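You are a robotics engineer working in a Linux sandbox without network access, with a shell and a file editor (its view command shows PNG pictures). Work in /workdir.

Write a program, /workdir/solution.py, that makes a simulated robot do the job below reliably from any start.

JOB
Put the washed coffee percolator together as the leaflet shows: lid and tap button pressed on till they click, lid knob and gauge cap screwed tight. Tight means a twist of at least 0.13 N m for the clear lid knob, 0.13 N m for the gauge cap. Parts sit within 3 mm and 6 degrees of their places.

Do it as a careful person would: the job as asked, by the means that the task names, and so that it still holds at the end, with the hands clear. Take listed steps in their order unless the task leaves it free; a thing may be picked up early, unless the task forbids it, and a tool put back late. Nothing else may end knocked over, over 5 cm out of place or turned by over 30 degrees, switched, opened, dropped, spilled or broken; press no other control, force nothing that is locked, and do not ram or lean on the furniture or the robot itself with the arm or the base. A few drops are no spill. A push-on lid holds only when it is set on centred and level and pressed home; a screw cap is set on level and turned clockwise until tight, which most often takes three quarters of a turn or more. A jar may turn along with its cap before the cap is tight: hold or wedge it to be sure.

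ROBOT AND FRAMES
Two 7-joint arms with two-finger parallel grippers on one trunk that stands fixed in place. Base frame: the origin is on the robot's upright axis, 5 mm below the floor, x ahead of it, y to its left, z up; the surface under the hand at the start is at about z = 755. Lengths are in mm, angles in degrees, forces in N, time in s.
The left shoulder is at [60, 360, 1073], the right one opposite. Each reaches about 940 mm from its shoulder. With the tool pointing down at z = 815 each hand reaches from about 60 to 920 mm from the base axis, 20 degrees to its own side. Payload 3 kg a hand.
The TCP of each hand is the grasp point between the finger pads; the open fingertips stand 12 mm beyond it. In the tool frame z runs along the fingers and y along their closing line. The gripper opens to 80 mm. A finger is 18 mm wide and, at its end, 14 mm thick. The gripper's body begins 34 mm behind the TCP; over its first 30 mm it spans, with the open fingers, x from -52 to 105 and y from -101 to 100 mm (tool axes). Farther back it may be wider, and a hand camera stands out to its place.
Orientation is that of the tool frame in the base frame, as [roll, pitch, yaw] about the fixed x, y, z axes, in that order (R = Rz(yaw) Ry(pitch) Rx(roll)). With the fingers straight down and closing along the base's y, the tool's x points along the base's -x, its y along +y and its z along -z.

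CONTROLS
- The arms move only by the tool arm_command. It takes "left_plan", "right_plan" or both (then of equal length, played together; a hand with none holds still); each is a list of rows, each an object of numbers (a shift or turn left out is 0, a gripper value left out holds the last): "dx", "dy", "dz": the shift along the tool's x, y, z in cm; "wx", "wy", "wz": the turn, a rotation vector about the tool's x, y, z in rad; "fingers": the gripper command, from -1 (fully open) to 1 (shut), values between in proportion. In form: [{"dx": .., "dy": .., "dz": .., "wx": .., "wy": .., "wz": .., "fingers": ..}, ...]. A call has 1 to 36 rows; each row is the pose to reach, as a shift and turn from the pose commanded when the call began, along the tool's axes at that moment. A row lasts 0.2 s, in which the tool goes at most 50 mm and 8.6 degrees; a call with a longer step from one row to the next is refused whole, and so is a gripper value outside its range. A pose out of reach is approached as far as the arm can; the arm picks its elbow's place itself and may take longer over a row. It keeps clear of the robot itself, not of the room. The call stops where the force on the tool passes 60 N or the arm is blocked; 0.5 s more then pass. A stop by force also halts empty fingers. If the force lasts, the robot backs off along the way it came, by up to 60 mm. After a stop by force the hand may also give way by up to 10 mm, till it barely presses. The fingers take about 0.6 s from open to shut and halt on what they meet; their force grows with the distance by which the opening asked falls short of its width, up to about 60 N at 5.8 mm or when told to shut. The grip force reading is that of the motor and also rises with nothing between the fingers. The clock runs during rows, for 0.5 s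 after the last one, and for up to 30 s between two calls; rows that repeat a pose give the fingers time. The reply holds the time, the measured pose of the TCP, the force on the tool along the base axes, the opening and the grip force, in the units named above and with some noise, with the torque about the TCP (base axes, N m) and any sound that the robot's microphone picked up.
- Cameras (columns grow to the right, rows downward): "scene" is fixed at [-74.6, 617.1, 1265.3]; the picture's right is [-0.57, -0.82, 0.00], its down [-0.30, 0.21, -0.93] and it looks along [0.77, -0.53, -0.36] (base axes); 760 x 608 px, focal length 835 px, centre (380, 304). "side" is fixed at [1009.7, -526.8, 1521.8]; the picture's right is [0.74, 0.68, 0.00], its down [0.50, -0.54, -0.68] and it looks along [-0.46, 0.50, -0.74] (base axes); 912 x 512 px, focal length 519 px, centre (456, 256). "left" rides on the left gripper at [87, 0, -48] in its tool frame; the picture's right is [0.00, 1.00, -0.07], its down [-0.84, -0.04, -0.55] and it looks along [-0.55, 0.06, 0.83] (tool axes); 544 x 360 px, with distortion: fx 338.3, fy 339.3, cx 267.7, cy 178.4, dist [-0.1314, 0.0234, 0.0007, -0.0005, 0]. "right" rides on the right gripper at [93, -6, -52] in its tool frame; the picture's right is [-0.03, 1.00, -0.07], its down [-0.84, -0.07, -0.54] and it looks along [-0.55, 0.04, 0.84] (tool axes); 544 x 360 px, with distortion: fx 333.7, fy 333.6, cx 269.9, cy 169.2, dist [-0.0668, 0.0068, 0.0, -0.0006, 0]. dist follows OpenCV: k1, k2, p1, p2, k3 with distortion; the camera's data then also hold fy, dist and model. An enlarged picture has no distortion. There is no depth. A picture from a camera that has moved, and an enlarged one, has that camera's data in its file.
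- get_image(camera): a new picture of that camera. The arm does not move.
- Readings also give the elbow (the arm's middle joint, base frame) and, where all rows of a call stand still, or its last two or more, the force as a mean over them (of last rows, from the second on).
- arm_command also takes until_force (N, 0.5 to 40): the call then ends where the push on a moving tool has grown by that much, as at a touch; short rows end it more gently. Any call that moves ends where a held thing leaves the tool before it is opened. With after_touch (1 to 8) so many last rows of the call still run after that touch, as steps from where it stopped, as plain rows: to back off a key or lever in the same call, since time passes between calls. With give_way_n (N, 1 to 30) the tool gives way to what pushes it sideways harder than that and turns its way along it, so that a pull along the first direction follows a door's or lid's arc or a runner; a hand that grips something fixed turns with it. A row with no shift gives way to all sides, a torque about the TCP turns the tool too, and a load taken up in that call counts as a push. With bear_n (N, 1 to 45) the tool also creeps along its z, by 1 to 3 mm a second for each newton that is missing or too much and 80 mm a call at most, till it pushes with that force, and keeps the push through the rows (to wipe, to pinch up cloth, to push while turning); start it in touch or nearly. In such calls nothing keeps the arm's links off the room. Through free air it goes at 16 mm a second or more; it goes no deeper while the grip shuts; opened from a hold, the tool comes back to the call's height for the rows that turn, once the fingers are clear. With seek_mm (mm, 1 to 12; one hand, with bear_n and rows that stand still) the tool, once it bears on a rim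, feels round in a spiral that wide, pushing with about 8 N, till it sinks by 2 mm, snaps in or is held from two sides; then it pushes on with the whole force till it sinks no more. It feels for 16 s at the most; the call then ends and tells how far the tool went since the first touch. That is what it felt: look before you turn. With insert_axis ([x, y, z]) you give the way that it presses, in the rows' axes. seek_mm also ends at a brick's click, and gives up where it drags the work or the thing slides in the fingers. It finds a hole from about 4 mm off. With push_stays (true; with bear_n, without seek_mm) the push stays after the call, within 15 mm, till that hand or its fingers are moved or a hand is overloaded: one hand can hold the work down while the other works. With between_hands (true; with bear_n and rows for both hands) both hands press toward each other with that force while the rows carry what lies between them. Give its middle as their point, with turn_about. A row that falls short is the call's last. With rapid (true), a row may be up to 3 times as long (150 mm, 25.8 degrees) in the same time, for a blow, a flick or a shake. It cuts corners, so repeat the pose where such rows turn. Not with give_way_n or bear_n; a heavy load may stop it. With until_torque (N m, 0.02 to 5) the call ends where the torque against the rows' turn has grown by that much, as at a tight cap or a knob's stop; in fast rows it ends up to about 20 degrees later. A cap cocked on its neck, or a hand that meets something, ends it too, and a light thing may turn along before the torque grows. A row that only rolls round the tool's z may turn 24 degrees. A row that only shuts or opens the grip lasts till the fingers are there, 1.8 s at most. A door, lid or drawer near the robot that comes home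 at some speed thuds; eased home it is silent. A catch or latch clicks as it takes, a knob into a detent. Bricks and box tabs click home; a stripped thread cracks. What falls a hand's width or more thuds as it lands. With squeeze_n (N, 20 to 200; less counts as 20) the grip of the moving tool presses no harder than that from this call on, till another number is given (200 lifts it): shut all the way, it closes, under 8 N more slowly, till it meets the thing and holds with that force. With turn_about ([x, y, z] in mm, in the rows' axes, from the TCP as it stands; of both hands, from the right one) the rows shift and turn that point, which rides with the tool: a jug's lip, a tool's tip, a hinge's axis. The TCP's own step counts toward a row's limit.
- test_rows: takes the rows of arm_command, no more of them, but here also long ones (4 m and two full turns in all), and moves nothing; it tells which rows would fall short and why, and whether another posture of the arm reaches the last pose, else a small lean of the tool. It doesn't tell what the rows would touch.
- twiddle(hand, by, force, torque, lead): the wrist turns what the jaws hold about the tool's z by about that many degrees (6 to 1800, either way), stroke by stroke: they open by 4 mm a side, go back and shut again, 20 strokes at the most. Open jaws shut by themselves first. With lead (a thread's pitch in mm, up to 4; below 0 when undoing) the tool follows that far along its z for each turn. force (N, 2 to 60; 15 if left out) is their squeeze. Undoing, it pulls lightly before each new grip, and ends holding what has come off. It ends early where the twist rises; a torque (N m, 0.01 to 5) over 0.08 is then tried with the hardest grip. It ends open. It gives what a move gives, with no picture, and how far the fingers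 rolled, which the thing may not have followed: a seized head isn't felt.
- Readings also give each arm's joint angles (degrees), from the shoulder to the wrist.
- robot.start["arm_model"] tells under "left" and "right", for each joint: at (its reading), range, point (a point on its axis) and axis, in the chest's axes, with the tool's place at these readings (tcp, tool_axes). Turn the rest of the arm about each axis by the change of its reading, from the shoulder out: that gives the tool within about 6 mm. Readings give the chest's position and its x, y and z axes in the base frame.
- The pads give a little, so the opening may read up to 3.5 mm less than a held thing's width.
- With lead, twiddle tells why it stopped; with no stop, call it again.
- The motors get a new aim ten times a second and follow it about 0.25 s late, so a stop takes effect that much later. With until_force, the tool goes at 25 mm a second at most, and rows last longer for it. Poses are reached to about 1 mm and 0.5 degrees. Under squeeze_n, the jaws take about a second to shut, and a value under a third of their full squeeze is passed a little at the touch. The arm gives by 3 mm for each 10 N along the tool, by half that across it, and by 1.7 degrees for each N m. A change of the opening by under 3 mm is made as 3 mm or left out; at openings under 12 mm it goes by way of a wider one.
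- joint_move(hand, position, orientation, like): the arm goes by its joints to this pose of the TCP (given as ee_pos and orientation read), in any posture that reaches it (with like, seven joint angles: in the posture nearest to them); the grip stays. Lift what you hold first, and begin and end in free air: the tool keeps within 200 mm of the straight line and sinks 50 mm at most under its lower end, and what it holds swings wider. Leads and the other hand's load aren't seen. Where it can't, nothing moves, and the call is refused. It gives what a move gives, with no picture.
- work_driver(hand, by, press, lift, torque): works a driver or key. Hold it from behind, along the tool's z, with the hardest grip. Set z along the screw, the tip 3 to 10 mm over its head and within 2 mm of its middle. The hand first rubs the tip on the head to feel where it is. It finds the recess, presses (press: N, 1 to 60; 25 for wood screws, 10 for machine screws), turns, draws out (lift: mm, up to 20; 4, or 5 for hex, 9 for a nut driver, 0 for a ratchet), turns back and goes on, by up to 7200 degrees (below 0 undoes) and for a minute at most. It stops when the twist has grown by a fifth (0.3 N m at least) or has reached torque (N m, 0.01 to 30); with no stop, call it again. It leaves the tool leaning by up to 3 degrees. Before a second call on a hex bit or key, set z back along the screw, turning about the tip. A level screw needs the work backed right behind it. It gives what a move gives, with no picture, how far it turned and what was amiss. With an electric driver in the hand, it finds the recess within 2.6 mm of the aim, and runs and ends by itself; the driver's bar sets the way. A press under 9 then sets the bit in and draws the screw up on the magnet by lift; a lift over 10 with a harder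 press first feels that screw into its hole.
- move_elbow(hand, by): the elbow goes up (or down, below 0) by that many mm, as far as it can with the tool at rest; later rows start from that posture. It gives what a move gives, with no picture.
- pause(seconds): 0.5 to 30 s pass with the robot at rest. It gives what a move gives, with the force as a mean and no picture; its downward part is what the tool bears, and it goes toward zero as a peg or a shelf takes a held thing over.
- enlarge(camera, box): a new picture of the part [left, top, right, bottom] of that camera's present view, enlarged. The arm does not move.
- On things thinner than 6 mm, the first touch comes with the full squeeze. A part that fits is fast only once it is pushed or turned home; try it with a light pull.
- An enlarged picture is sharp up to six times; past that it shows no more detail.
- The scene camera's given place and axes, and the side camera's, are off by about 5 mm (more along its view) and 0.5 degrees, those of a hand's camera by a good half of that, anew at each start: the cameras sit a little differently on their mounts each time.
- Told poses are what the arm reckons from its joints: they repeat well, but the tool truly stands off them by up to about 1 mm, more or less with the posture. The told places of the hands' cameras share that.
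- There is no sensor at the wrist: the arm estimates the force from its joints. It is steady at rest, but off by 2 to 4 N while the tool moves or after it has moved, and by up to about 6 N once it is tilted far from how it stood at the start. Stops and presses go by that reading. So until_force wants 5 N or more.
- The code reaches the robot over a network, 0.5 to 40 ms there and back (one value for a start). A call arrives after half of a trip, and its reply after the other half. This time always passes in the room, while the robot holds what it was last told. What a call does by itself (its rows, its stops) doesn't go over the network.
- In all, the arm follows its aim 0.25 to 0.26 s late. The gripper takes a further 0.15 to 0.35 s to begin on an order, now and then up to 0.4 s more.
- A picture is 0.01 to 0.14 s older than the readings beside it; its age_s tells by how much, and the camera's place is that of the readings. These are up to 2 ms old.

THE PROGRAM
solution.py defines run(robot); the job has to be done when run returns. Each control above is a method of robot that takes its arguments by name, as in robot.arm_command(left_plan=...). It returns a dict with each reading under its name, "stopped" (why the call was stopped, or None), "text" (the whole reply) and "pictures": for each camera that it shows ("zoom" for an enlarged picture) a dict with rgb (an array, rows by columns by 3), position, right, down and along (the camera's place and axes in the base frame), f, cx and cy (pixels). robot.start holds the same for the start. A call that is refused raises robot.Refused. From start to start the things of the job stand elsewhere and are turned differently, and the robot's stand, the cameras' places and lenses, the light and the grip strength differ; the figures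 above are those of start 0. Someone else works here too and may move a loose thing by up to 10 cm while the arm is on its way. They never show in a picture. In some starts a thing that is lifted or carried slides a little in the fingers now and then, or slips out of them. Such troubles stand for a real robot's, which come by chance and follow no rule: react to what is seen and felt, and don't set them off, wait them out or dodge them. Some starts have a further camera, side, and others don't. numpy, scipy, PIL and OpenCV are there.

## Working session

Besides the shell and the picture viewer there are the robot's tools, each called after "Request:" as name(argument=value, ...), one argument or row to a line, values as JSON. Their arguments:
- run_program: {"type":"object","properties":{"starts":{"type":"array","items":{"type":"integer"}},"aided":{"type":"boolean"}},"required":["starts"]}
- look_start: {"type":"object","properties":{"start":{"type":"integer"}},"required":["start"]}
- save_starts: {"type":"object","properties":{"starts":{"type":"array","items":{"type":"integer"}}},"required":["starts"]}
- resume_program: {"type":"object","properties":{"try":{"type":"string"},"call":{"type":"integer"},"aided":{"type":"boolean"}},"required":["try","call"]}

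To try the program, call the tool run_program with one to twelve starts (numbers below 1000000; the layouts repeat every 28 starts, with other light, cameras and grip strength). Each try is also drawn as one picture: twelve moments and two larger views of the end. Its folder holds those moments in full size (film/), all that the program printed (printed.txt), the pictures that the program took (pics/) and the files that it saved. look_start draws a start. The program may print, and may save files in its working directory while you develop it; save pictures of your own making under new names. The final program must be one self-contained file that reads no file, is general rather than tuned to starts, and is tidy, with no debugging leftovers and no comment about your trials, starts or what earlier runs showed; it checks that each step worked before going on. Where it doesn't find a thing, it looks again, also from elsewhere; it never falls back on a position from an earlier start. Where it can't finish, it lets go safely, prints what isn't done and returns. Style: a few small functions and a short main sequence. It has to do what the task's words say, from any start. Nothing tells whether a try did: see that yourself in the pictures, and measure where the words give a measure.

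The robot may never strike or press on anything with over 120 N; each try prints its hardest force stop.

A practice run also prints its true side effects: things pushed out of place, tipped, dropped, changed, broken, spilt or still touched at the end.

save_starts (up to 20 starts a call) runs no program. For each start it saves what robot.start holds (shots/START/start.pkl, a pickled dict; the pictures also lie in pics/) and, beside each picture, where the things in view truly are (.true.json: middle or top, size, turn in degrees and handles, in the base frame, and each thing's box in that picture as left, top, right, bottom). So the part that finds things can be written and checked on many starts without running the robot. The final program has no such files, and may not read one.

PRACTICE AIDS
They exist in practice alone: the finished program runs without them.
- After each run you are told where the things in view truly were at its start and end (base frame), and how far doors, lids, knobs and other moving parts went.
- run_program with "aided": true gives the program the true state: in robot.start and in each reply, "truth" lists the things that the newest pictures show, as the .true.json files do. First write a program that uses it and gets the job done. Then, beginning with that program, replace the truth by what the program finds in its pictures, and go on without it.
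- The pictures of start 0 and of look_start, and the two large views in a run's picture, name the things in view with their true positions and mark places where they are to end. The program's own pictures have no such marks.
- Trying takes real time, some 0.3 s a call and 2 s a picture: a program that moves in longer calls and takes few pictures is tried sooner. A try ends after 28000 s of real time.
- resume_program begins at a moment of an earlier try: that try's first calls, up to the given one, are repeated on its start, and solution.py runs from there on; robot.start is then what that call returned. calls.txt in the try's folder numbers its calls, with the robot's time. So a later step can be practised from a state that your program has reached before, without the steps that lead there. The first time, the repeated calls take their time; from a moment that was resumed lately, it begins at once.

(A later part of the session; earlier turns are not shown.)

```bash
cd /workdir && cat src/e_*.py src/f_*.py
```

```text
# ------------------------------------------------------------------ the work place

class Bench:
    """The hands, and what is known of the pot, the loose parts and what stands round them."""

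    def __init__(self, robot):
        self.hands = [Hand(robot, side) for side in ("left", "right")]
        self.pot, self.top, self.middle, self.backdrop, self.trays = frame([650, 0, 755]), RIM, None, [], []
        self.fitted, self.brought, self.loose, self.snags, self.misses, self.surveys = [], None, {}, [], [], 0

    @property
    def scale(self):
        return norm(self.pot[:3, 0])

    def place(self, part, height):
        return self.pot @ frame(part.site + height * UP, turn(bearing(part.site) * UP))

    def percolator(self):
        """Clouds of points on the outside of the percolator, as far as it is built."""
        return ([apply(self.pot, cloud) for cloud in POT]
                + [apply(self.place(part, part.seat), part.shape.cloud) for part in self.fitted[5:]])

    def surroundings(self, but=None):
        """Points on the backdrop, the trays' rims, the loose parts and whatever the fingers have run into."""
        edges = [widened(corners, by) for corners in self.trays for by in (0, -9)]
        rims = [np.linspace(a, b, 60) for corners in edges for a, b in zip(corners, np.roll(corners, 1, 0))]
        loose = [apply(pose, shape.cloud) for shape, pose in self.loose.items() if shape is not but]
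        return np.vstack([*self.backdrop, *rims, *loose, *self.snags])

    def obstacles(self, but=None):
        return np.vstack([*self.percolator(), self.surroundings(but)])

    def ground(self, spots):
        """The height of the table or the tray under each spot."""
        return self.pot[2, 3] + 4.7 * np.any([within(widened(corners, 9), spots) for corners in self.trays], 0)

    def likely(self, spots):
        """How likely a part is at each spot: less so away from the trays."""
        near = [within(np.vstack([widened(corners, by) for corners in self.trays]), spots) for by in (25, 70)]
        return .4 + .3 * sum(near)

    def confirm(self, found, spot, trouble):
        """Go on if a part was found at a spot; else note that it was sought there in vain."""
        if not found:
            self.misses.append(spot)
            raise Trouble(trouble)

    def inset(self, spot):
        """How far a spot lies inside the part of the table that the trays span."""
        return depth(np.vstack(self.trays), spot)

    def parked(self, hand):
        return hand.aimed(apply(self.pot, 170 * UP), 55, 15, 480)

    def in_turn(self):
        """The hands in the order in which they can leave: those at work from the top down, else the inner one first."""
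        return sorted(self.hands, key=lambda hand: -hand.at[2] if hand.way else
                      (hand.at[1] - self.parked(hand)[1, 3]) * hand.sign)

    def park(self, but=None):
        """Take the hands out of the way, with their cameras on the pot."""
        for hand in self.in_turn():
            if hand is not but and hand.distance(self.parked(hand)) > 10:
                hand.move(self.parked(hand))
                hand.unwind(self.parked(hand))

    def other(self, hand):
        return self.hands[hand is self.hands[0]]

    def enter(self, hand, way):
        """Bring a hand to the upper end of a way down, with the other hand making room if it is idle."""
        other = self.other(hand)
        lack = 350 - min((other.at[1] - pose[1, 3]) * other.sign for pose in way)
        if lack > 60 and not other.way:
            other.move(shifted(other.pose, lack * other.sign * Y))
        hand.move(shifted(hand.pose, max(0, way[-1][2, 3] - hand.at[2]) * UP), way[-1])
        hand.way = way


def find_pot(bench):
    """Find the pot from afar, and the first time also the table's height."""
    heights, unsure = (range(720, 785, 6), 6) if bench.middle is None else (bench.middle[2:], 0)
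    for x, y in (380, 230), (470, 280), (320, 280):
        for hand in bench.hands:
            hand.move(frame([x, y * hand.sign, 1250], attitude(-28 * hand.sign, 7)))
        views = [hand.look() for hand in bench.hands]
        pot, spots = frame(axes=bench.pot[:3, :3]), grid(range(350, 900, 5), range(-280, 281, 5), heights)
        scores = sweep(views, BODY if bench.top is RIM else COVER, pot, spots).mean(0)
        bench.pot, found = fit(views, bench.top, shifted(pot, spots[scores.argmax()]), [6, 6, unsure])
        if found.mean() > .3:
            return views
    raise Trouble("the pot is not to be seen")


def calibrate(bench):
    """Learn from the pot's rim how the cameras sit on the hands, and the pot's exact place and size."""
    rim, pots, views = apply(bench.pot, RIM.middle), [], []

    def unknowns(x):
        pot = frame(rim + 10 * x[:3], np.eye(3) * (1 + .03 * x[3])) @ frame(-RIM.middle)
        return pot, frame(3 * x[4:7], turn(.4 * x[7:]))

    def scene(x):
        pot, mount = unknowns(x)
        return [(view, RIM, inv(view.given @ mount) @ pot) for view in views if view.hand is hand]

    bench.park()
    for hand in bench.hands:
        for aim in ((-20, 0, 230), (20, 30, 220), (30, 0, 300, (.3 * hand.sign, -.2)), (30, -12, 180),
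                    (90, 0, 230, (-.25 * hand.sign, 0))):
            hand.move(hand.aimed(rim, *aim))
            views.append(hand.look(rim, 115))
        bench.park()
        views.append(hand.look(rim - 40 * UP, 150))
        x, found = adjust(scene, np.zeros(10), 10)
        need(found.mean() > .45, "the pot's rim does not show well")
        pot, hand.mount = unknowns(x)
        pots.append(pot)
    bench.pot = np.mean(pots, 0)
    for hand, pot in zip(bench.hands, pots):
        hand.bias = apply(bench.pot, RIM.middle) - apply(pot, RIM.middle)
        hand.note(hand.reply)
    return views


def find_front(bench, views):
    """Turn the pot's frame so that the tap and the gauge lie where the views show them."""
    turns = np.array([turn(angle * UP) for angle in np.arange(0, 360, .5)])
    scores = sum(sweep(views, shape, bench.pot, turns @ bench.pot[:3, :3] @ site).mean(0)
                 for shape, site in ((GAUGE, AT_GAUGE), (TAP, AT_TAP)))
    bench.pot = bench.pot @ frame(axes=turns[scores.argmax()])


def check_pot(bench):
    """Park the hands and see where the pot stands now."""
    for _ in range(2):
        bench.park()
        views = [hand.look(apply(bench.pot, 150 * UP), 150) for hand in bench.hands]
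        fits = {top: fit(views, top, bench.pot, [4, 4, 0]) for top in (RIM, COVER)}
        top = max(fits, key=lambda top: fits[top][1].mean())
        if fits[top][1].mean() > .3:
            bench.pot, bench.top = fits[top][0], top
            return find_front(bench, views)
        find_pot(bench)
    raise Trouble("the pot does not show well")


def find_leaflet(bench, views):
    """Find the leaflet's stand, which overhangs the table in front of a counter, by its front edge."""
    edge, spots = grid([0], range(-170, 171, 10), [0], [0], [1], [0], [0]), grid(range(70, 330), [0], [151])
    poses = [frame(bench.pot[:3, 3], turn(angle * UP)) for angle in np.arange(-14, 14, .5)]
    scores = np.array([np.mean([view.match(edge, pose, spots) for view in views], 0) for pose in poses])
    pose, spot = np.unravel_index(scores.argmax(), scores.shape)
    bench.backdrop = [apply(shifted(poses[pose], spots[spot]), cloud) for cloud in (LEAFLET, COUNTER)]


def find_trays(bench, views):
    """Find the corners of the green trays' rims."""
    corner = bench.middle + [-360, -560, 14]
    spots = corner + 2 * grid(range(380), range(560), [0])
    green = np.sort([view.colours(spots) @ GREEN for view in views], 0)[-2].reshape(380, -1)
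    mask = cv2.morphologyEx(np.uint8(green > .6 * np.percentile(green, 90)), cv2.MORPH_OPEN, np.ones((5, 5)))
    mask = cv2.morphologyEx(mask, cv2.MORPH_CLOSE, np.ones((45, 1)), borderValue=0)
    patches = cv2.findContours(mask, cv2.RETR_EXTERNAL, cv2.CHAIN_APPROX_SIMPLE)[0]
    bench.trays = [corner + cv2.boxPoints(cv2.minAreaRect(patch)) @ [2 * Y, 2 * X]
                   for patch in patches if cv2.contourArea(patch) > 9000]


def rate(stations, shape, pose, shifts):
    """How well a shape shows from the two stations that see it best, for each shift of its pose."""
    scores = np.sort([sweep(views, shape, pose, shifts).max(0) for views in stations], 0)[-2:].mean(0)
    if shape in TINTS:
        spots = shifts[:, None] + apply(pose, shape.middle + 9 * np.array([X, Y, -X, -Y]))
        tint = np.max([view.colours(spots).mean(1) @ TINTS[shape] for views in stations for view in views], 0)
        scores *= tint.clip(.3, 1)
    return scores


def rate_alone(stations, shape, pose, shifts):
    """The same, less what also shows beyond the shape's ends, as the long edges of trays and tables do.

    The stem may lie along such an edge, and is also told from it by its foot.
    """
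    beyond = min(shape.height + 12, 145) * pose[:3, 2]
    scores = rate(stations, shape, pose, np.vstack([shifts, shifts + beyond, shifts - beyond])).reshape(3, -1)
    edge = scores[1:].max(0).clip(0) * (tilt(pose) > 45)
    if shape is STEM:
        return (scores[0] - edge / 2) * np.sqrt(rate(stations, FOOT, pose, shifts).clip(.03))
    return scores[0] - edge


def vet(bench, stations, shape, pose):
    """Fit a shape to the enlarged views of a place and score it: lower where it was sought in vain, 0 if too faint.

    The stem must show in all of the views.
    """
    shares = {view: view.shown(apply(pose, shape.cloud)) for views in stations for view in views[1:]}
    shares = {view: share for view, share in shares.items() if share > .2}
    if not shares:
        return 0, pose
    pose, found = fit_resting([*shares], shape, pose, 1.5, bench.ground(pose[:3, 3]))
    if shape is STEM:
        score = 11 * rate_alone(stations, STEM, pose, CENTRE[None]) * np.average(found, 0, [*shares.values()]) ** 3
    else:
        score = rate_alone([views[1:] for views in stations], shape, pose, CENTRE[None]) * found.max()
    spot = apply(pose, shape.middle)
    score, missed = score[0] * bench.likely(spot), sum(norm((spot - miss)[:2]) < 15 for miss in bench.misses)
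    return (score > .045) * score * .6 ** missed, pose


def search(bench, stations, shape, tilts):
    """The best place for a shape that rests at one of these tilts, with its score."""
    long, candidates, corners = shape.height > 100, [], np.vstack(bench.trays)[:, :2]
    low, high = corners.min(0) - [60, 110], corners.max(0) + [70, 110]
    if shape is SOCKET and TUBE in bench.loose:
        low, high = apply(bench.loose[TUBE], TUBE.middle)[:2] + [[-120], [120]]
    for slant in tilts:
        lying = slant % 180 > 0
        coarse = [views[:1] if lying and long else views[1:] for views in stations]
        pitch = 4 if lying and long else 2
        spots = grid(*map(np.arange, low, high, [pitch] * 2), [0])
        spots[:, 2] = bench.ground(spots)
        for swing in range(0, 360, 5 if long else 24) if lying else [0]:
            axes = bench.scale * turn(swing * UP) @ turn(slant * Y)
            pose = frame(-axes @ shape.middle * [1, 1, 0] - (shape.cloud @ axes[2]).min() * UP, axes)
            if lying and not swing:
                middles = spots + apply(pose, shape.middle)
                spots = spots[np.max([views[0].colours(middles) @ GREEN for views in stations], 0) < .07]
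            near = spots[np.argsort(rate(coarse, shape, pose, spots) * bench.likely(spots))[-100:]]
            scores = rate_alone(coarse, shape, pose, near) * bench.likely(near)
            candidates += [(scores[i], shifted(pose, near[i])) for i in peaks(scores, near, 2 if lying else 5)]
    return max((vet(bench, stations, shape, pose) for _, pose in sorted(candidates, key=first)[-40:]), key=first)


def survey(bench, wanted):
    """Look over both sides of the table, from new places each time, and find the loose things."""
    stations = []
    ahead, aside, inward = [(0, 235, 10), (-50, 250, 35), (40, 130, -10), (20, 320, 20)][bench.surveys % 4]
    bench.surveys += 1
    bench.park()
    for hand in bench.hands:
        for aim in (inward, -10, 520), (inward + 70, -8, 450):
            hand.move(hand.aimed(bench.middle + [ahead, aside * hand.sign, 0], *aim))
            stations.append([hand.look(), *map(hand.zoom, grid([.275, .725], [.275, .725]), [.275] * 4)])
            hand.mask_fingers(*stations[-1])
        bench.park()
    views = sum(stations, [])
    for view, cloud in product(views, bench.percolator() + bench.backdrop):
        view.cover(cloud)
    if len(bench.trays) < 2:
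        find_trays(bench, [station[0] for station in stations])
        need(len(bench.trays) > 1, "the trays are not to be seen")
    socket, bench.loose = bench.loose.get(SOCKET), {}
    for shape in LID, STEM, BASKET, SPREADER, TUBE, BUTTON, KNOB, COLLAR, CAP, SOCKET, SPRING:
        if any(part.shape is shape for part in bench.fitted):
            continue
        score, pose = (1, socket) if shape is SOCKET and socket is not None else search(bench, stations, shape, [0])
        if shape is wanted.shape and wanted.tilts and score < .2:
            score, pose = max((score, pose), search(bench, stations, shape, wanted.tilts), key=first)
        if score > 0:
            bench.loose[shape] = pose
            for view in views:
                view.cover(apply(pose, shape.cloud))


# ------------------------------------------------------------------ planning

# Opposite corners of boxes in the left tool's frame that cover the gripper, and a finger with the way that it shuts.
# FOREARM: the middles of balls that cover it, along it and inward from the wrist.
GRIPPER = np.array([[(-22, -101, -100), (22, 101, -34)], [(-31, -55, -100), (31, 55, -37)],
                    [(-52, -20, -86), (0, 20, -40)], [(0, -22, -100), (106, 22, -48)],
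                    [(-44, -44, -300), (44, 44, -100)], [(-62, 0, -145), (0, 68, -105)],
                    [(-12, -101, -122), (12, 0, -100)]])
FINGER = np.array([[(-9.5, -6, -4), (9.5, 14, 12)], [(-10, 0, -34), (10, 22, -4)]])
FOREARM = np.array([(0, 0), (0, 70), (-100, 55), (-200, 20)])
SLOPES = np.array([(0, 0, 1), (-.25, 0, 1), (-.6, 0, 1), (0, .3, 1), (0, -.3, 1)])
PLAY, HOVER, CAREFUL = 14, 30, 15

# way: the tool's poses at the work, straight above it, and in free air. A risk under 1 is small.
Plan = namedtuple("Plan", "risk hand way")


def droop(lean):
    """How far below the grasp point the leaning fingertips reach."""
    return 12 * np.cos(np.radians(lean)) + 9.5 * abs(np.sin(np.radians(lean)))


def around(pose, held):
    """Tool poses all round a part's axis, with the part at pose and, in the tool's frame, at held."""
    return [pose @ frame(axes=turn(angle * UP)) @ inv(held) for angle in range(0, 360, 15)]


def grasps(bench, part, pose, lean, over=1.5):
    """Tool poses for taking a part that stands, lies or is upside down, with the fingertips so far over the ground."""
    shape = part.shape
    if lies(pose):
        waist = .6 * shape.height
        points = apply(pose, np.outer(sorted({min(40, waist), waist, max(shape.height - 14, waist)}), UP))
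        points[:, 2] = (points[:, 2] - 9).clip(apply(pose, shape.cloud)[:, 2].min() + over) + droop(lean)
        return [frame(point, attitude(bearing(pose[:3, 2]) + flip, lean))
                for point in (points[-1:] if lean else points) for flip in (0, 180)]
    if tilt(pose) > 90:
        pose = flipped(shape, pose)
    height = max(part.grip * bench.scale, droop(lean) + over)
    return around(pose, inv(frame(height * UP, attitude(180, lean))) @ frame(axes=bench.scale * np.eye(3)))


def strain(hand, pose):
    """How near a tool pose comes to the arm's limits; about 1 at them."""
    yaw, lean, roll = hand.angles(pose)
    wound, crossed = (yaw - hand.easy_yaw(pose)) / 145, min(pose[1, 3] * hand.sign, 0) / 170
    along, stretch = hand.forearm(pose)[1], hand.stretch(pose)
    hinge = np.cross(along, pose[:3, 2])
    bent = norm(hinge) + hinge @ unit(np.cross(UP, along))
    limits = np.exp(np.minimum([(stretch - 10) / 6, -(stretch + 470) / 15, (.5 - bent) / .08], 16)).sum()
    wrist = wound ** 10 + .1 * wound ** 2 + (lean / 50) ** 2 + (lean / 72) ** 12 + (roll / 30) ** 2
    return limits + wrist + crossed ** 2 + hand.failures / 2


def clearance(hand, tool, lifts, points, opening):
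    """For each lift of the tool, the gap between the gripper and the nearest of the points."""
    finger = FINGER + opening / 2 * Y
    boxes = np.float32(np.vstack([GRIPPER * [1, hand.sign, 1], finger, finger * [1, -1, 1]]))
    middles = np.float32((tool[:3, 3] + lifts) @ tool[:3, :3])[:, None] + boxes.mean(1)
    x, y, z = (abs(row - middles[..., k, None]) - np.ptp(boxes, axis=1)[:, k, None] / 2
               for k, row in enumerate(np.float32(tool[:3, :3].T @ points.T)))
    return np.maximum(np.maximum(x, y), z).min((1, 2), initial=99)


def arm_clearance(hand, tool, lifts, points):
    """The least gap between the forearm and the points over these lifts, softened since the arm picks its posture."""
    wrist, along = hand.forearm(tool)
    balls = wrist + FOREARM @ [along, hand.sign * unit(np.cross(tool[:3, 2], along))]
    return (cdist((balls + lifts[:, None]).reshape(-1, 3), points).min(initial=999) - 78 - 10 * hand.failures) / 4


def danger(*gaps):
    """The risk of passing things by these gaps."""
    overlaps = np.negative(gaps).clip(None, 20)
    return (np.exp(overlaps / 4) + overlaps.clip(0)).sum()


def plan(bench, hand, tools, opening, load=None, rise=HOVER):
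    """The safest of these tool poses, with a way from it straight up by rise and then on into free air.

    load is the shape and pose of a part that is in the fingers on that way.
    """
    shape, pose = load or (None, None)
    points = bench.obstacles(but=shape)
    points = points[norm((points - tools[0][:3, 3])[:, :2], axis=1) < 300]
    summit, best = np.vstack(bench.percolator())[:, 2].max(), Plan(np.inf, hand, [])
    for least, tool in sorted(((strain(hand, tool), tool) for tool in tools), key=first):
        if least >= best.risk:
            break
        belly = tool[2, 3] + (GRIPPER * tool[2, :3]).min(1).sum(1).min()
        lowest = min(belly - 25, tool[2, 3] - 37, apply(pose, shape.cloud)[:, 2].min() if load else np.inf)
        below = danger(belly - bench.pot[2, 3] - 3, *clearance(hand, tool, CENTRE[None], points, opening))
        for slope in SLOPES:
            if least + below + .1 * norm(slope[:2]) >= best.risk:
                continue
            lifts = rise * UP + np.outer(np.linspace(0, 1, 9) ** 1.5, max(summit + 25 - lowest - rise, 2) * slope)
            way = [tool, shifted(tool, lifts[0]), shifted(tool, lifts[-1])]
            gaps = [clearance(hand, tool, lifts, points, opening).min(),
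                    arm_clearance(hand, tool, np.vstack([CENTRE, lifts[:5:2]]), points)]
            if load:
                x, y, z = (apply(inv(pose), points - lifts[:, None]) - shape.middle).T
                gaps.append(np.maximum(np.hypot(x, y) - shape.radius, abs(z) - shape.height / 2).min())
            risk = max(least, strain(hand, way[2])) + below + danger(*gaps) + .1 * norm(slope[:2])
            best = min(best, Plan(risk, hand, way), key=first)
    return best


def plan_insertion(bench, hand, load):
    """The way down to where a held part rests on the pot, or as far as the gripper has room.

    Nothing guides the stem, so it is the more likely to topple the higher it is let go.
    """
    part, held, _ = load
    pose, lifts = bench.place(part, part.rest - 3), grid([0], [0], np.arange(max(part.mouth - part.rest - 2, 1)))
    clear = clearance(hand, pose @ inv(held), lifts, apply(bench.place(part, 0), part.mark.cloud), part.width + PLAY)
    short = lifts[np.flatnonzero(clear < (6 if part.mark is RIM else 1)).max(initial=0)]
    pose = shifted(pose, short)
    rise = bench.place(part, part.mouth + 15)[2, 3] - pose[2, 3]
    planned = plan(bench, hand, around(pose, held), part.width + PLAY, (part.shape, pose), rise)
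    return planned._replace(risk=planned.risk + (part.shape is STEM) * min((short[2] / 35) ** 4, 15))


def plan_laying(bench, hand, load, spot):
    """The way to lay a part on its side at a spot, turned so that it can be taken from there to be stood up."""
    part, held, taken = load
    lean, options = hand.angles(taken @ inv(held))[1] + 70 * (tilt(taken) > 135), []
    for yaw, taker in product(range(0, 360, 30), bench.hands):
        cloud = apply(frame(axes=attitude(yaw, lean)) @ held, part.shape.cloud)
        tool = frame(spot - [*cloud.mean(0)[:2], cloud[:, 2].min()], attitude(yaw, lean))
        retake = grasps(bench, part, tool @ held, -41)[0]
        options.append((strain(hand, tool) + strain(taker, retake), tool, taker, retake))
    plans = []
    for _, tool, taker, retake in sorted(options, key=first)[:5]:
        down, up = (plan(bench, either, [pose], part.width + PLAY, (part.shape, tool @ held), 20)
                    for either, pose in ((hand, tool), (taker, retake)))
        plans.append(down._replace(risk=down.risk + up.risk))
    return min(plans, key=first)


def plan_setting_down(bench, hand, load, elsewhere=True):
    """The way down to a free place on a tray."""
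    part, held, taken = load
    shares = grid(*[np.linspace(.15, .85, 22)] * 2)
    spots = np.vstack([a + shares @ [b - a, d - a] for a, b, _, d in bench.trays])
    spots[:, 2] = bench.ground(spots)
    room = KDTree(bench.obstacles(but=part.shape)[:, :2]).query(spots[:, :2])[0]
    if elsewhere:
        room = np.minimum(room, part.shape.radius + norm(spots - taken[:3, 3], axis=1) / 3)
    plans = []
    for spot in spots[peaks(room - 50 * ((spots[:, 1] - bench.pot[1, 3]) * hand.sign < 0), spots, 4, 50)]:
        pose = frame(spot, bench.pot[:3, :3])
        plans.append(plan_laying(bench, hand, load, spot) if tilt(taken) > 45 else
                     plan(bench, hand, around(pose, held), part.width + PLAY, (part.shape, pose), 20))
    return min(plans, key=first)


def plan_pick(bench, part, plan_next):
    """The hand and the grasp that are safest both for picking a part and for what follows.

    A small part that stands by a tray's rim may also be taken by its upper half.
    """
    pose, picks, plans = bench.loose[part.shape], [], []
    leans = (0, 3, 8, 16, 23, 29, 35) if tilt(pose) < 45 else (-45, -37, -25, 0, 24) if tilt(pose) < 135 else [-45]
    styles = [(lean, 1.5) for lean in leans]
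    if tilt(pose) < 45 and 18 < part.shape.height < 30:
        styles += [(0, 10.5), (12, 10.5), (23, 10.5)]
    for hand, (lean, over) in product(bench.hands, styles):
        tools = grasps(bench, part, pose, lean, over)
        for group in [tools] if len(tools) > 2 else zip(tools):
            risk, _, way = plan(bench, hand, group, part.width + 9, (part.shape, pose))
            picks.append(Plan(risk + (over > 5), hand, way))
    for risk, hand, way in sorted(picks, key=first):
        if not plans or risk < min(map(first, plans)):
            plans.append(Plan(risk + plan_next(bench, hand, Load(part, inv(way[0]) @ pose, pose)).risk, hand, way))
    return min(plans, key=first)


def plan_slide(bench, part):
    """The way for shut fingers onto a part's top, and the short shift that gives the part most room."""
    pose, others = bench.loose[part.shape], KDTree(bench.obstacles(but=part.shape))
    plans = [plan(bench, hand, grasps(bench, part, pose, lean, part.shape.height + 1), 0, (part.shape, pose))
             for hand, lean in product(bench.hands, (0, 12, 23))]
    shifts = [25 * heading(angle) for angle in range(0, 360, 15)]
    return min(plans, key=first), max(shifts, key=lambda shift: others.query(pose[:3, 3] + shift)[0])


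def plan_lid(bench, hand, part):
    """The way for shut fingers onto the lid from the hand's side; for the tap button, over the handle."""
    side = 105 * hand.sign if part.shape is KNOB else bearing(bench.pot[:3, 0]) - HANDLE * hand.sign
    point = apply(bench.pot, 220 * UP) + 62 * bench.scale * heading(side)
    return plan(bench, hand, [frame(point, attitude(side + 180, 66))], 0)


def plan_handle(bench, hand, turned=0):
    """The way to the pot's handle on the hand's side, leaning as far from the pot as there is room."""
    point = apply(bench.pot, 92 * heading(turned - HANDLE * hand.sign) + 177 * UP)
    tools = [frame(point, attitude(bearing(bench.pot[:3, 3] - point), lean)) for lean in (52, 42, 32)]
    return min((plan(bench, hand, [tool], 74) for tool in tools), key=lambda planned: max(planned.risk, 3))


def pot_shifts(bench, margin=70):
    """The shifts after which the pot stands clear of all else, and by that margin between the trays."""
    others, skin = KDTree(bench.surroundings()), np.vstack(bench.percolator())[::3]
    shifts = [length * heading(angle) for length in range(35, 145, 15) for angle in range(0, 360, 10)]
    return [shift for shift in shifts if bench.inset(bench.pot[:3, 3] + shift) > margin
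            and all(others.query(skin + share * shift, distance_upper_bound=11)[0].min() > 10 for share in (1, .6))]
```

```bash
cd /workdir && cat src/g_*.py
```

```text
# ------------------------------------------------------------------ handling

def close_up(hand, shape, pose):
    return hand.look(apply(pose, shape.middle), 20 + max(35, shape.radius, norm(pose[:2, 2]) * shape.height / 2))


def see_part(bench, views, part, pose, ground):
    """Where exactly a part rests. If it shows in each view but not in the very same place, the last view counts."""
    spread = 3 if tilt(pose) < 45 else 4.5
    seen, found = fit_resting(views, part.shape, pose, spread, ground)
    if found.mean() < .33 or found[-1] < .28:
        for view in views:
            seen, found = fit_resting([view], part.shape, pose, spread, ground)
            bench.confirm(found[0] > .45 or not view.shown(apply(pose, part.shape.cloud)),
                          apply(pose, part.shape.middle), f"the {part.name} is not where it was seen")
    return seen


def take_hold(bench, hand, way, part, pose, ground):
    """Come down on a part, looking for it on the way, and grip it. In a tight place the fingers open less.

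    Returns the load and the view from just above it.
    """
    room = clearance(hand, way[0], CENTRE[None], bench.surroundings(but=part.shape), part.width)[0]
    hand.open(part.width * bench.scale + np.clip(room, 6, PLAY))
    bench.enter(hand, way)
    climb, views = (way[2] - way[1])[:3, 3], []
    for height in 130, 0:
        hand.move(shifted(way[1], climb * min(1, height / climb[2])), step=CAREFUL)
        views.append(close_up(hand, part.shape, pose))
    seen = see_part(bench, views, part, pose, ground)
    hand.mask_fingers(views[-1])
    tool = seen @ inv(pose) @ way[0]
    if lies(seen):
        tool = min(grasps(bench, part, seen, round(hand.angles(way[0])[1])), key=lambda grasp: norm(grasp - tool))
    hand.move(shifted(tool, (HOVER - 3) * UP))
    bench.snags.append(apply(tool, 7 * UP + np.outer([-1, 1], (hand.width / 2 + 7) * Y)))
    hand.reach(tool, part.name, 9 if part.shape is SPRING else 4)
    bench.snags.clear()
    hand.shut(45 if tilt(pose) < 45 else 60)
    bench.confirm(-5.5 < hand.width - part.width * bench.scale < 1.2,
                  apply(pose, part.shape.middle), f"the fingers missed the {part.name}")
    held = inv(hand.pose) @ seen
    return Load(part, shifted(held, -held[1, 3] * Y), seen), views[-1]


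def see_load(bench, hand):
    """See with both cameras whether the part has slid in the fingers."""
    part, held, _ = hand.load
    views = [close_up(either, part.shape, hand.pose @ held) for either in (hand, bench.other(hand))]
    slid = [*[frame(axes=turn(angle * Y)) @ held for angle in (0, -5, 5, -10, 10)], held @ frame(-14 * UP)]
    fits = [fit(views, part.shape, hand.pose @ held, [.4, .2, .5, .2, .3], about=hand.pose),
            *[fit(views, part.shape, hand.pose @ start, [2.5, .3, 3, .5, 1.5], about=hand.pose) for start in slid]]
    pose, found = fits[np.argmax([found.mean() + .06 * (k == 0) for k, (_, found) in enumerate(fits)])]
    need(found.max() > .25, f"the {part.name} has shifted in the fingers")
    return hand.load._replace(held=inv(hand.pose) @ pose)


def see_site(bench, hand):
    """How far the held part's place lies off where it was expected. If it is hidden, the other camera must see it."""
    part, held, _ = hand.load
    site = bench.place(part, 0)
    for either in hand, bench.other(hand):
        view = close_up(either, part.mark, site)
        view.cover(apply(hand.pose @ held, part.shape.cloud))
        hand.mask_fingers(view)
        seen, found = fit([view], part.mark, site, [1.5, 1.5, 1])
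        if found[0] > .25:
            return (seen - site)[:3, 3] * (either is hand)
    raise Trouble(f"the place for the {part.name} does not show")


def tray_change(before, after):
    """The share of a tray's green that has come or gone between two views from one place."""
    spots = apply(inv(before.camera), grid(range(-100, 101, 2), range(-70, 71, 2), [130]))
    was, now = before.colours(spots), after.colours(spots)
    greens = np.array([was, now]) @ GREEN * was.any(1) * now.any(1)
    return np.mean(np.ptp(greens, axis=0) > .055) / (np.mean(greens.max(0) > .055) + .02)


def try_lifting(hand, before):
    """Raise the part to where the view before was taken, and put it back if the tray comes up with it."""
    part, held, taken = hand.load
    hand.move(hand.way[1], step=10)
    after = hand.look()
    hand.mask_fingers(after)
    for pose in taken, hand.pose @ held:
        after.cover(apply(pose, part.shape.cloud))
    if tray_change(before, after) > .065:
        hand.feel(taken @ inv(held))
        release(hand)
        raise Stuck(f"the {part.name} is stuck fast in the tray's rim")


def pick(bench, part, planned):
    """Take a loose part and lift it into free air."""
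    (risk, hand, way), pose = planned, bench.loose[part.shape]
    need(risk < 25, f"the {part.name} cannot be reached safely")
    hand.load, view = take_hold(bench, hand, way, part, pose, bench.ground(pose[:3, 3]))
    del bench.loose[part.shape]
    hand.move(shifted(hand.pose, 20 * UP), step=10)
    if any(abs(depth(corners, pose[:3, 3])) < part.shape.radius + 15 for corners in bench.trays):
        try_lifting(hand, view)
    hand.leave()
    return hand


def upright_at(hand, base):
    """The tool pose at which the part in the fingers stands upright on the point base."""
    pose = hand.pose @ hand.load.held
    return frame(base, between(pose[:3, 2], UP)) @ frame(-pose[:3, 3]) @ hand.pose


def release(hand):
    hand.load = None
    if hand.width > .5:
        hand.open(hand.width + 12)
    hand.leave()


def set_down(bench, hand, elsewhere):
    """Put the part in the fingers on a tray. A place that it does not get to is avoided the next time."""
    way = plan_setting_down(bench, hand, hand.load, elsewhere).way
    shape, pose = hand.load.part.shape, way[0] @ hand.load.held
    bench.snags.append(apply(pose, shape.cloud))
    bench.enter(hand, way)
    hand.move(way[1], step=CAREFUL)
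    hand.feel(shifted(way[0], -2 * UP))
    bench.snags.pop()
    bench.loose[shape] = pose
    release(hand)


def let_go(bench):
    """Put down what the hands carry, and take them off the work."""
    for hand in bench.in_turn():
        for _ in range(4):
            with suppress(Trouble):
                if hand.load and hand.width > 4:
                    hand.leave()
                    set_down(bench, hand, elsewhere=False)
        with suppress(Trouble):
            release(hand)
            bench.park(but=bench.other(hand))
        hand.unwind(bench.parked(hand))


def lower(hand, base, limit):
    """Lower the held part onto the point base, with the tool no lower than limit; tells whether it got there.

    After a touch it goes straight on, so that a chamfer can guide it.
    """
    goal = upright_at(hand, base)
    bottom = max(goal[2, 3], limit)
    for _ in range(3):
        hand.feel(shifted(goal, (bottom - goal[2, 3]) * UP))
        if (hand.pose @ hand.load.held)[2, 3] < base[2] + 6:
            return True
        goal = hand.pose
    return False


def insert(bench, hand):
    """Put the part in the fingers on or into the pot."""
    gripped = hand.load
    part, (risk, _, way) = gripped.part, plan_insertion(bench, hand, gripped)
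    need(risk < 30, f"the {part.name} cannot be put in as it is held")
    end = (way[0] @ gripped.held)[:3, 3]
    onlooker, target = bench.other(hand), apply(way[1] @ gripped.held, part.shape.middle)
    bench.enter(hand, way)
    with suppress(Trouble):
        onlooker.move(onlooker.aimed(target, np.clip(165 - target[0] / 6, 60, 90), 42, 400))
    bench.brought, hand.sounds, onlooker.sounds = part, [], []
    for by_sight, nudge in (True, 0), (False, 0), (True, 0), (True, 1.5), (True, -1.5):
        hand.move(way[1], step=CAREFUL)
        need(hand.width > part.width - 7, f"the {part.name} slipped out")
        hand.load = see_load(bench, hand) if by_sight else gripped
        off = see_site(bench, hand) + nudge * heading(hand.yaw)
        hand.settle(upright_at(hand, bench.place(part, part.mouth + 5)[:3, 3] + off))
        if lower(hand, end + off, way[0][2, 3] - 3):
            return release(hand)
    raise Trouble(f"the {part.name} does not go on")


def carry_pot(bench, angle, shift):
    """Lift the open pot a little by its rim, turn and shift it, and set it down.

    Its far side stays on the table, so that side has to trail.
    """
    path = [shifted(bench.pot @ frame(axes=turn(share * angle * UP)), share * shift) @ inv(bench.pot)
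            for share in np.linspace(0, 1, 16)]
    plans = []
    for hand, side, lean in product(bench.hands, (-1, 1), (0, 20)):
        held = inv(frame(apply(bench.pot, 204 * UP) + 66.6 * bench.scale * side * Y, attitude(0, lean))) @ bench.pot
        tools = [(max(strain(hand, step @ tool) for step in path[::5]), tool) for tool in around(bench.pot, held)
                 if (tool - bench.pot)[:3, 3] @ shift >= 45 * norm(shift)]
        for risk, tool in sorted(tools, key=first)[:4]:
            start, end = (plan(bench, hand, [step @ tool], 24) for step in (path[0], shifted(path[-1], -shift)))
            plans.append((risk + start.risk + end.risk, hand, start.way, end.way))
    _, hand, way, way_back = min(plans, key=first)
    hand.open(24)
    bench.enter(hand, way)
    hand.reach(way[0], "pot's rim")
    hand.shut(60)
    hand.way = [shifted(pose, shift) for pose in way_back]
    hand.move(*[shifted(step @ way[0], 8 * UP) for step in path])
    hand.feel(path[-1] @ way[0])
    bench.pot = path[-1] @ bench.pot
    release(hand)
    check_pot(bench)


def face_pot(bench):
    """Turn the open pot till its tap faces the robot and its handle can be held, and bring it within easy reach."""
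    def amiss(shift):
        """By how much the shifted pot stands too far from the shoulders, or its tap juts out over the table."""
        near, far = sorted(norm((bench.pot[:3, 3] + shift - hand.shoulder)[:2]) for hand in bench.hands)
        return max(0, near - 765, far - 835, -bench.inset(apply(bench.pot, AT_TAP) + shift))

    for _ in range(5 * (bench.top is RIM)):
        off = wrap(188 - bearing(bench.pot[:3, 0]))
        if abs(off) > 32 or off > 6 and plan_handle(bench, bench.hands[0], turned=-8).risk > 4:
            carry_pot(bench, np.clip(off, -85, 85), CENTRE)
        elif amiss(CENTRE) > 10:
            shifts = [shift for shift in pot_shifts(bench) if amiss(shift) < amiss(CENTRE) - 10]
            if shifts:
                carry_pot(bench, 0, min(shifts, key=lambda shift: 20 * amiss(shift) + norm(shift) + abs(shift[1])))


def move_aside(bench, part):
    set_down(bench, pick(bench, part, plan_pick(bench, part, plan_setting_down)), elsewhere=True)


def slide(bench, part, planned, shift):
    """Slide a low part along, with the shut fingers on its top."""
    _, hand, way = planned
    hand.shut(40)
    bench.enter(hand, way)
    hand.move(way[1], step=CAREFUL)
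    hand.feel(way[0])
    hand.bear(8, shift)
    bench.loose[part.shape], bench.snags = shifted(bench.loose[part.shape], shift), []
    hand.leave()


def remedies(bench, part, present):
    """Ways to make a part safer to take, by moving it, a neighbour or the pot, each with the risk that remains."""
    pose = bench.loose[part.shape]

    def risk(**changes):
        trial = copy(bench)
        vars(trial).update(changes)
        return plan_pick(trial, part, plan_insertion if tilt(pose) < 45 else plan_setting_down).risk + 1.5

    if tilt(pose) > 45:
        yield risk(), partial(move_aside, bench, part)
    elif part.shape is COLLAR:
        planned, shift = plan_slide(bench, part)
        there = {**bench.loose, COLLAR: shifted(pose, shift)}
        yield risk(loose=there, snags=[]) + planned.risk / 2, partial(slide, bench, part, planned, shift)
    for other in PARTS:
        spot = bench.loose.get(other.shape, pose)[:3, 3]
        beneath = norm((apply(pose, part.shape.cloud) - spot)[:, :2], axis=1).min() < other.shape.radius - 8
        if 0 < norm(spot - pose[:3, 3]) < 180 and not beneath:
            rest = {shape: at for shape, at in bench.loose.items() if shape is not other.shape}
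            yield (risk(loose=rest) + plan_pick(bench, other, plan_setting_down).risk + 1,
                   partial(move_aside, bench, other))
    for margin, bother in (70, 2.5), (22, 12):
        shifts = np.array(pot_shifts(bench, margin))
        if bench.top is RIM and len(shifts) and bother < present:
            for shift in shifts[peaks(norm((bench.pot - pose)[:3, 3] + shifts, axis=1), shifts, 5, 55)]:
                yield risk(pot=shifted(bench.pot, shift)) + bother, partial(carry_pot, bench, 0, shift)


def fetch(bench, part):
    """Bring a loose part to its place, making room first where that helps."""
    for rounds_left in range(4, -1, -1):
        planned = plan_pick(bench, part, plan_insertion)
        options = list(remedies(bench, part, planned.risk)) if planned.risk > 4 and rounds_left else []
        if not options or min(map(first, options)) > planned.risk:
            break
        min(options, key=first)[1]()
    insert(bench, pick(bench, part, planned))


# ------------------------------------------------------------------ fastening

TIGHT = .13


def hold_lid(bench, hand, part):
    """Bear on the lid with shut fingers, so that it cannot turn with the knob, nor the pot tip over its tap."""
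    way = plan_lid(bench, hand, part).way
    hand.shut(40)
    bench.enter(hand, way)
    hand.reach(shifted(way[0], 8 * UP), "lid")
    need(hand.feel(shifted(way[0], -8 * UP)), "the lid is not felt in its place")
    hand.bear(30, push_stays=True)


def hold_handle(bench, hand):
    """Hold the pot by the handle on the hand's side, so that it cannot turn with the gauge cap."""
    way = plan_handle(bench, hand).way
    hand.open(74)
    bench.enter(hand, way)
    hand.move(way[1], step=CAREFUL)
    hand.reach(way[0], "pot's handle")
    hand.shut(45)
    need(hand.width > 40, "the fingers missed the pot's handle")


def resists(hand, idle):
    """Turn on in small steps; tells whether their twist rises well over the one asked."""
    twists = []
    while len(twists) < 5 or len(twists) < 8 and sum(twists[-3:]) > 3 * TIGHT:
        hand.twist(4, 5)
        twists.append(hand.torque - idle)
        if sum(twists[-3:]) > 7 * TIGHT:
            return True
    return False


def screw(hand, stroke):
    """Turn what the fingers hold, stroke by stroke, till it is tight."""
    idle, start, width = [hand.torque], hand.yaw, hand.width
    for _ in range(2000 // stroke):
        stopped = hand.twist(hand.yaw - start + stroke, 8, stroke * .007, until_torque=.3)
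        hand.open(width + 11)
        idle.append(hand.torque)
        hand.twist(hand.yaw - start, 22)
        idle.append(hand.torque)
        hand.shut(45)
        need(abs(hand.width - width) < 4, "the fingers lost their hold")
        if stopped and resists(hand, np.median(idle)):
            return
    raise Trouble("the thread does not get tight")


def fasten(bench, part):
    """Press or screw home a part that has been set on, while the other hand steadies the pot."""
    pose, stroke, plans = bench.place(part, part.rest), {KNOB: 90, CAP: 56}.get(part.shape, 0), []
    for hand in bench.hands[part.shape is CAP:]:
        tools = [tool for lean in (0, 23, 34) for tool in grasps(bench, part, pose, lean)]
        if stroke:
            yaw = -105 * hand.sign if part.shape is KNOB else bearing((bench.pot - pose)[:3, 3])
            tools = [frame(tools[0][:3, 3], attitude(yaw + stroke / 2))]
        risk, _, way = plan(bench, hand, tools, part.width + PLAY)
        plans.append((risk + (part.shape is BUTTON) * plan_lid(bench, bench.other(hand), part).risk, hand, way))
    _, hand, way = min(plans, key=first)
    helper = bench.other(hand)
    if part.shape is KNOB:
        hold_lid(bench, helper, part)
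    take_hold(bench, hand, way, part, pose, pose[2, 3])
    if part.shape is BUTTON:
        hold_lid(bench, helper, part)
    elif part.shape is CAP:
        hold_handle(bench, helper)
    if stroke:
        screw(hand, stroke)
    else:
        hand.bear(45)
        hand.open(hand.width + 8)
        hand.ease()
    let_go(bench)
    need(stroke or re.search("snap|click", " ".join(hand.sounds + helper.sounds)), f"the {part.name} did not click")


# ------------------------------------------------------------------ the job

def shows_at(bench, part, height, slack=5):
    """Whether a part is seen in its place at that height, by one hand's camera or else the other's."""
    pose = bench.place(part, height)
    middle = apply(pose, part.shape.middle)
    for hand in sorted(bench.hands, key=lambda hand: norm(hand.at - middle)):
        bench.park(but=hand)
        hand.move(hand.aimed(middle, 30, *((-10, 250) if part.mark is RIM else (5, 450 - height))))
        seen, found = fit([close_up(hand, part.shape, pose)], part.shape, pose, [1, 1, 2])
        if found[0] > (.3 if part.shape is KNOB else .39) and norm(seen[:3, 3] - pose[:3, 3]) < slack:
            return True
    return False


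def mount(bench, part, attempt):
    """One attempt at a step of the leaflet."""
    check_pot(bench)
    perhaps_there = bench.brought is part and attempt % 4 < 3
    if not (perhaps_there and any(shows_at(bench, part, height) for height in {part.rest, part.seat})):
        if attempt or part.shape not in bench.loose:
            survey(bench, part)
        need(part.shape in bench.loose, f"the {part.name} is not to be seen")
        face_pot(bench)
        fetch(bench, part)
    if part.fastened:
        check_pot(bench)
        fasten(bench, part)
        check_pot(bench)
    need(shows_at(bench, part, part.seat, min(3 + attempt, 5)), f"the {part.name} does not show in its place")
    bench.fitted.append(part)
    bench.misses.clear()
    for hand in bench.hands:
        hand.failures = 0


def size_up(bench, _attempt):
    views = find_pot(bench) + calibrate(bench)
    find_front(bench, views)
    find_leaflet(bench, views)
    bench.middle = bench.pot[:3, 3]


def persist(bench, step, *arguments):
    """Do a step, and after trouble let go and try again, unless a part stays stuck. Tells whether it worked."""
    stuck = 0
    for attempt in range(8):
        try:
            step(bench, *arguments, attempt)
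            return True
        except (Trouble, ValueError) as trouble:
            print(f"Trouble: {trouble}")
            let_go(bench)
            stuck += isinstance(trouble, Stuck)
            if stuck > 2:
                break
    return False


def run(robot):
    bench = Bench(robot)
    if persist(bench, size_up) and all(persist(bench, mount, part) for part in PARTS):
        print("The percolator is put together.")
    else:
        print("Not done:", ", ".join(part.name for part in PARTS[len(bench.fitted):]))
    let_go(bench)
```

```bash
cd /workdir && ls runs/078_start266 runs/078_start266/pics | head -30; ls runs/078_start266/pics | wc -l; sed -n 1,200p runs/078_start266/calls.txt | cut -c1-140 | sed -n 80,130p; ls dev; ls -d runs/*start{14,42,70,98,126,154,182,210,238} 2>/dev/null
```

```text
runs/078_start266:
calls.txt
film
film.png
pics
printed.txt
solution.py

runs/078_start266/pics:
000_left.json
000_left.png
000_right.json
000_right.png
000_scene.json
000_scene.png
000_side.json
000_side.png
003_zoom.json
003_zoom.png
004_zoom.json
004_zoom.png
010_zoom.json
010_zoom.png
012_zoom.json
012_zoom.png
014_zoom.json
014_zoom.png
017_zoom.json
017_zoom.png
019_zoom.json
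444
80 130.3 s arm_command
81 134.0 s arm_command
82 135.7 s arm_command
83 137.7 s arm_command
84 137.7 s enlarge
85 140.7 s arm_command
86 140.7 s enlarge
87 140.7 s enlarge
88 148.2 s arm_command
89 150.8 s arm_command
90 153.1 s arm_command
91 153.1 s enlarge
92 155.8 s arm_command
93 155.8 s enlarge
94 158.2 s arm_command
95 162.5 s arm_command
96 164.9 s arm_command
97 165.8 s arm_command
98 165.8 s enlarge
99 165.8 s enlarge
100 168.3 s arm_command
101 168.4 s enlarge
102 168.4 s enlarge
103 168.4 s enlarge
104 168.4 s enlarge
105 168.5 s enlarge
106 171.4 s arm_command
107 171.4 s enlarge
108 171.4 s enlarge
109 171.5 s enlarge
110 171.5 s enlarge
111 171.5 s enlarge
112 174.2 s arm_command
113 176.2 s arm_command
114 176.2 s enlarge
115 176.2 s enlarge
116 176.2 s enlarge
117 176.2 s enlarge
118 176.3 s enlarge
119 179.2 s arm_command
120 179.2 s enlarge
121 179.2 s enlarge
122 179.3 s enlarge
123 179.3 s enlarge
124 179.3 s enlarge
125 182.1 s arm_command
126 213.0 s arm_command
127 214.9 s arm_command
128 219.4 s arm_command
129 221.8 s arm_command
130 221.8 s enlarge
cal.pkl
cal0.py
dbg.py
dbg2.py
e1.py
e2.py
e3.py
e4.py
e5.py
e6.py
e7.py
e8.py
e9.py
fk.py
fv.py
gv.py
ins.py
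j0.py
kn.py
leaf.py
lf.py
lg.sh
lib0.py
lidrisk.py
lift2.py
lift3.py
lifts.py
ll.sh
lr.py
ly.py
ly2.py
ly3.py
m.png
m0.png
m1.png
mem.py
mk.sh
mont.py
mount24.pkl
off.py
plan0.py
prof.py
prof2.py
res.py
rs.sh
s202.py
sa.py
sf2.py
sf3.py
sf4.py
solution_075.py
sp.py
src_v0
src_v1
src_v2
src_v3
st.py
state11.py
stemfeat.py
sub.py
sv.py
sv2.py
t1.py
t10.py
t11.py
t12.py
t13.py
t2.py
t3.py
t4.py
t5.py
t6.py
t7.py
t8.py
t9.py
tab.py
tc2.py
tc3.py
truth.py
vis0.py
w1.py
w2.py
w3.py
w4.py
where.py
runs/037_start14
runs/054_start154
runs/055_start182
runs/057_start238
```

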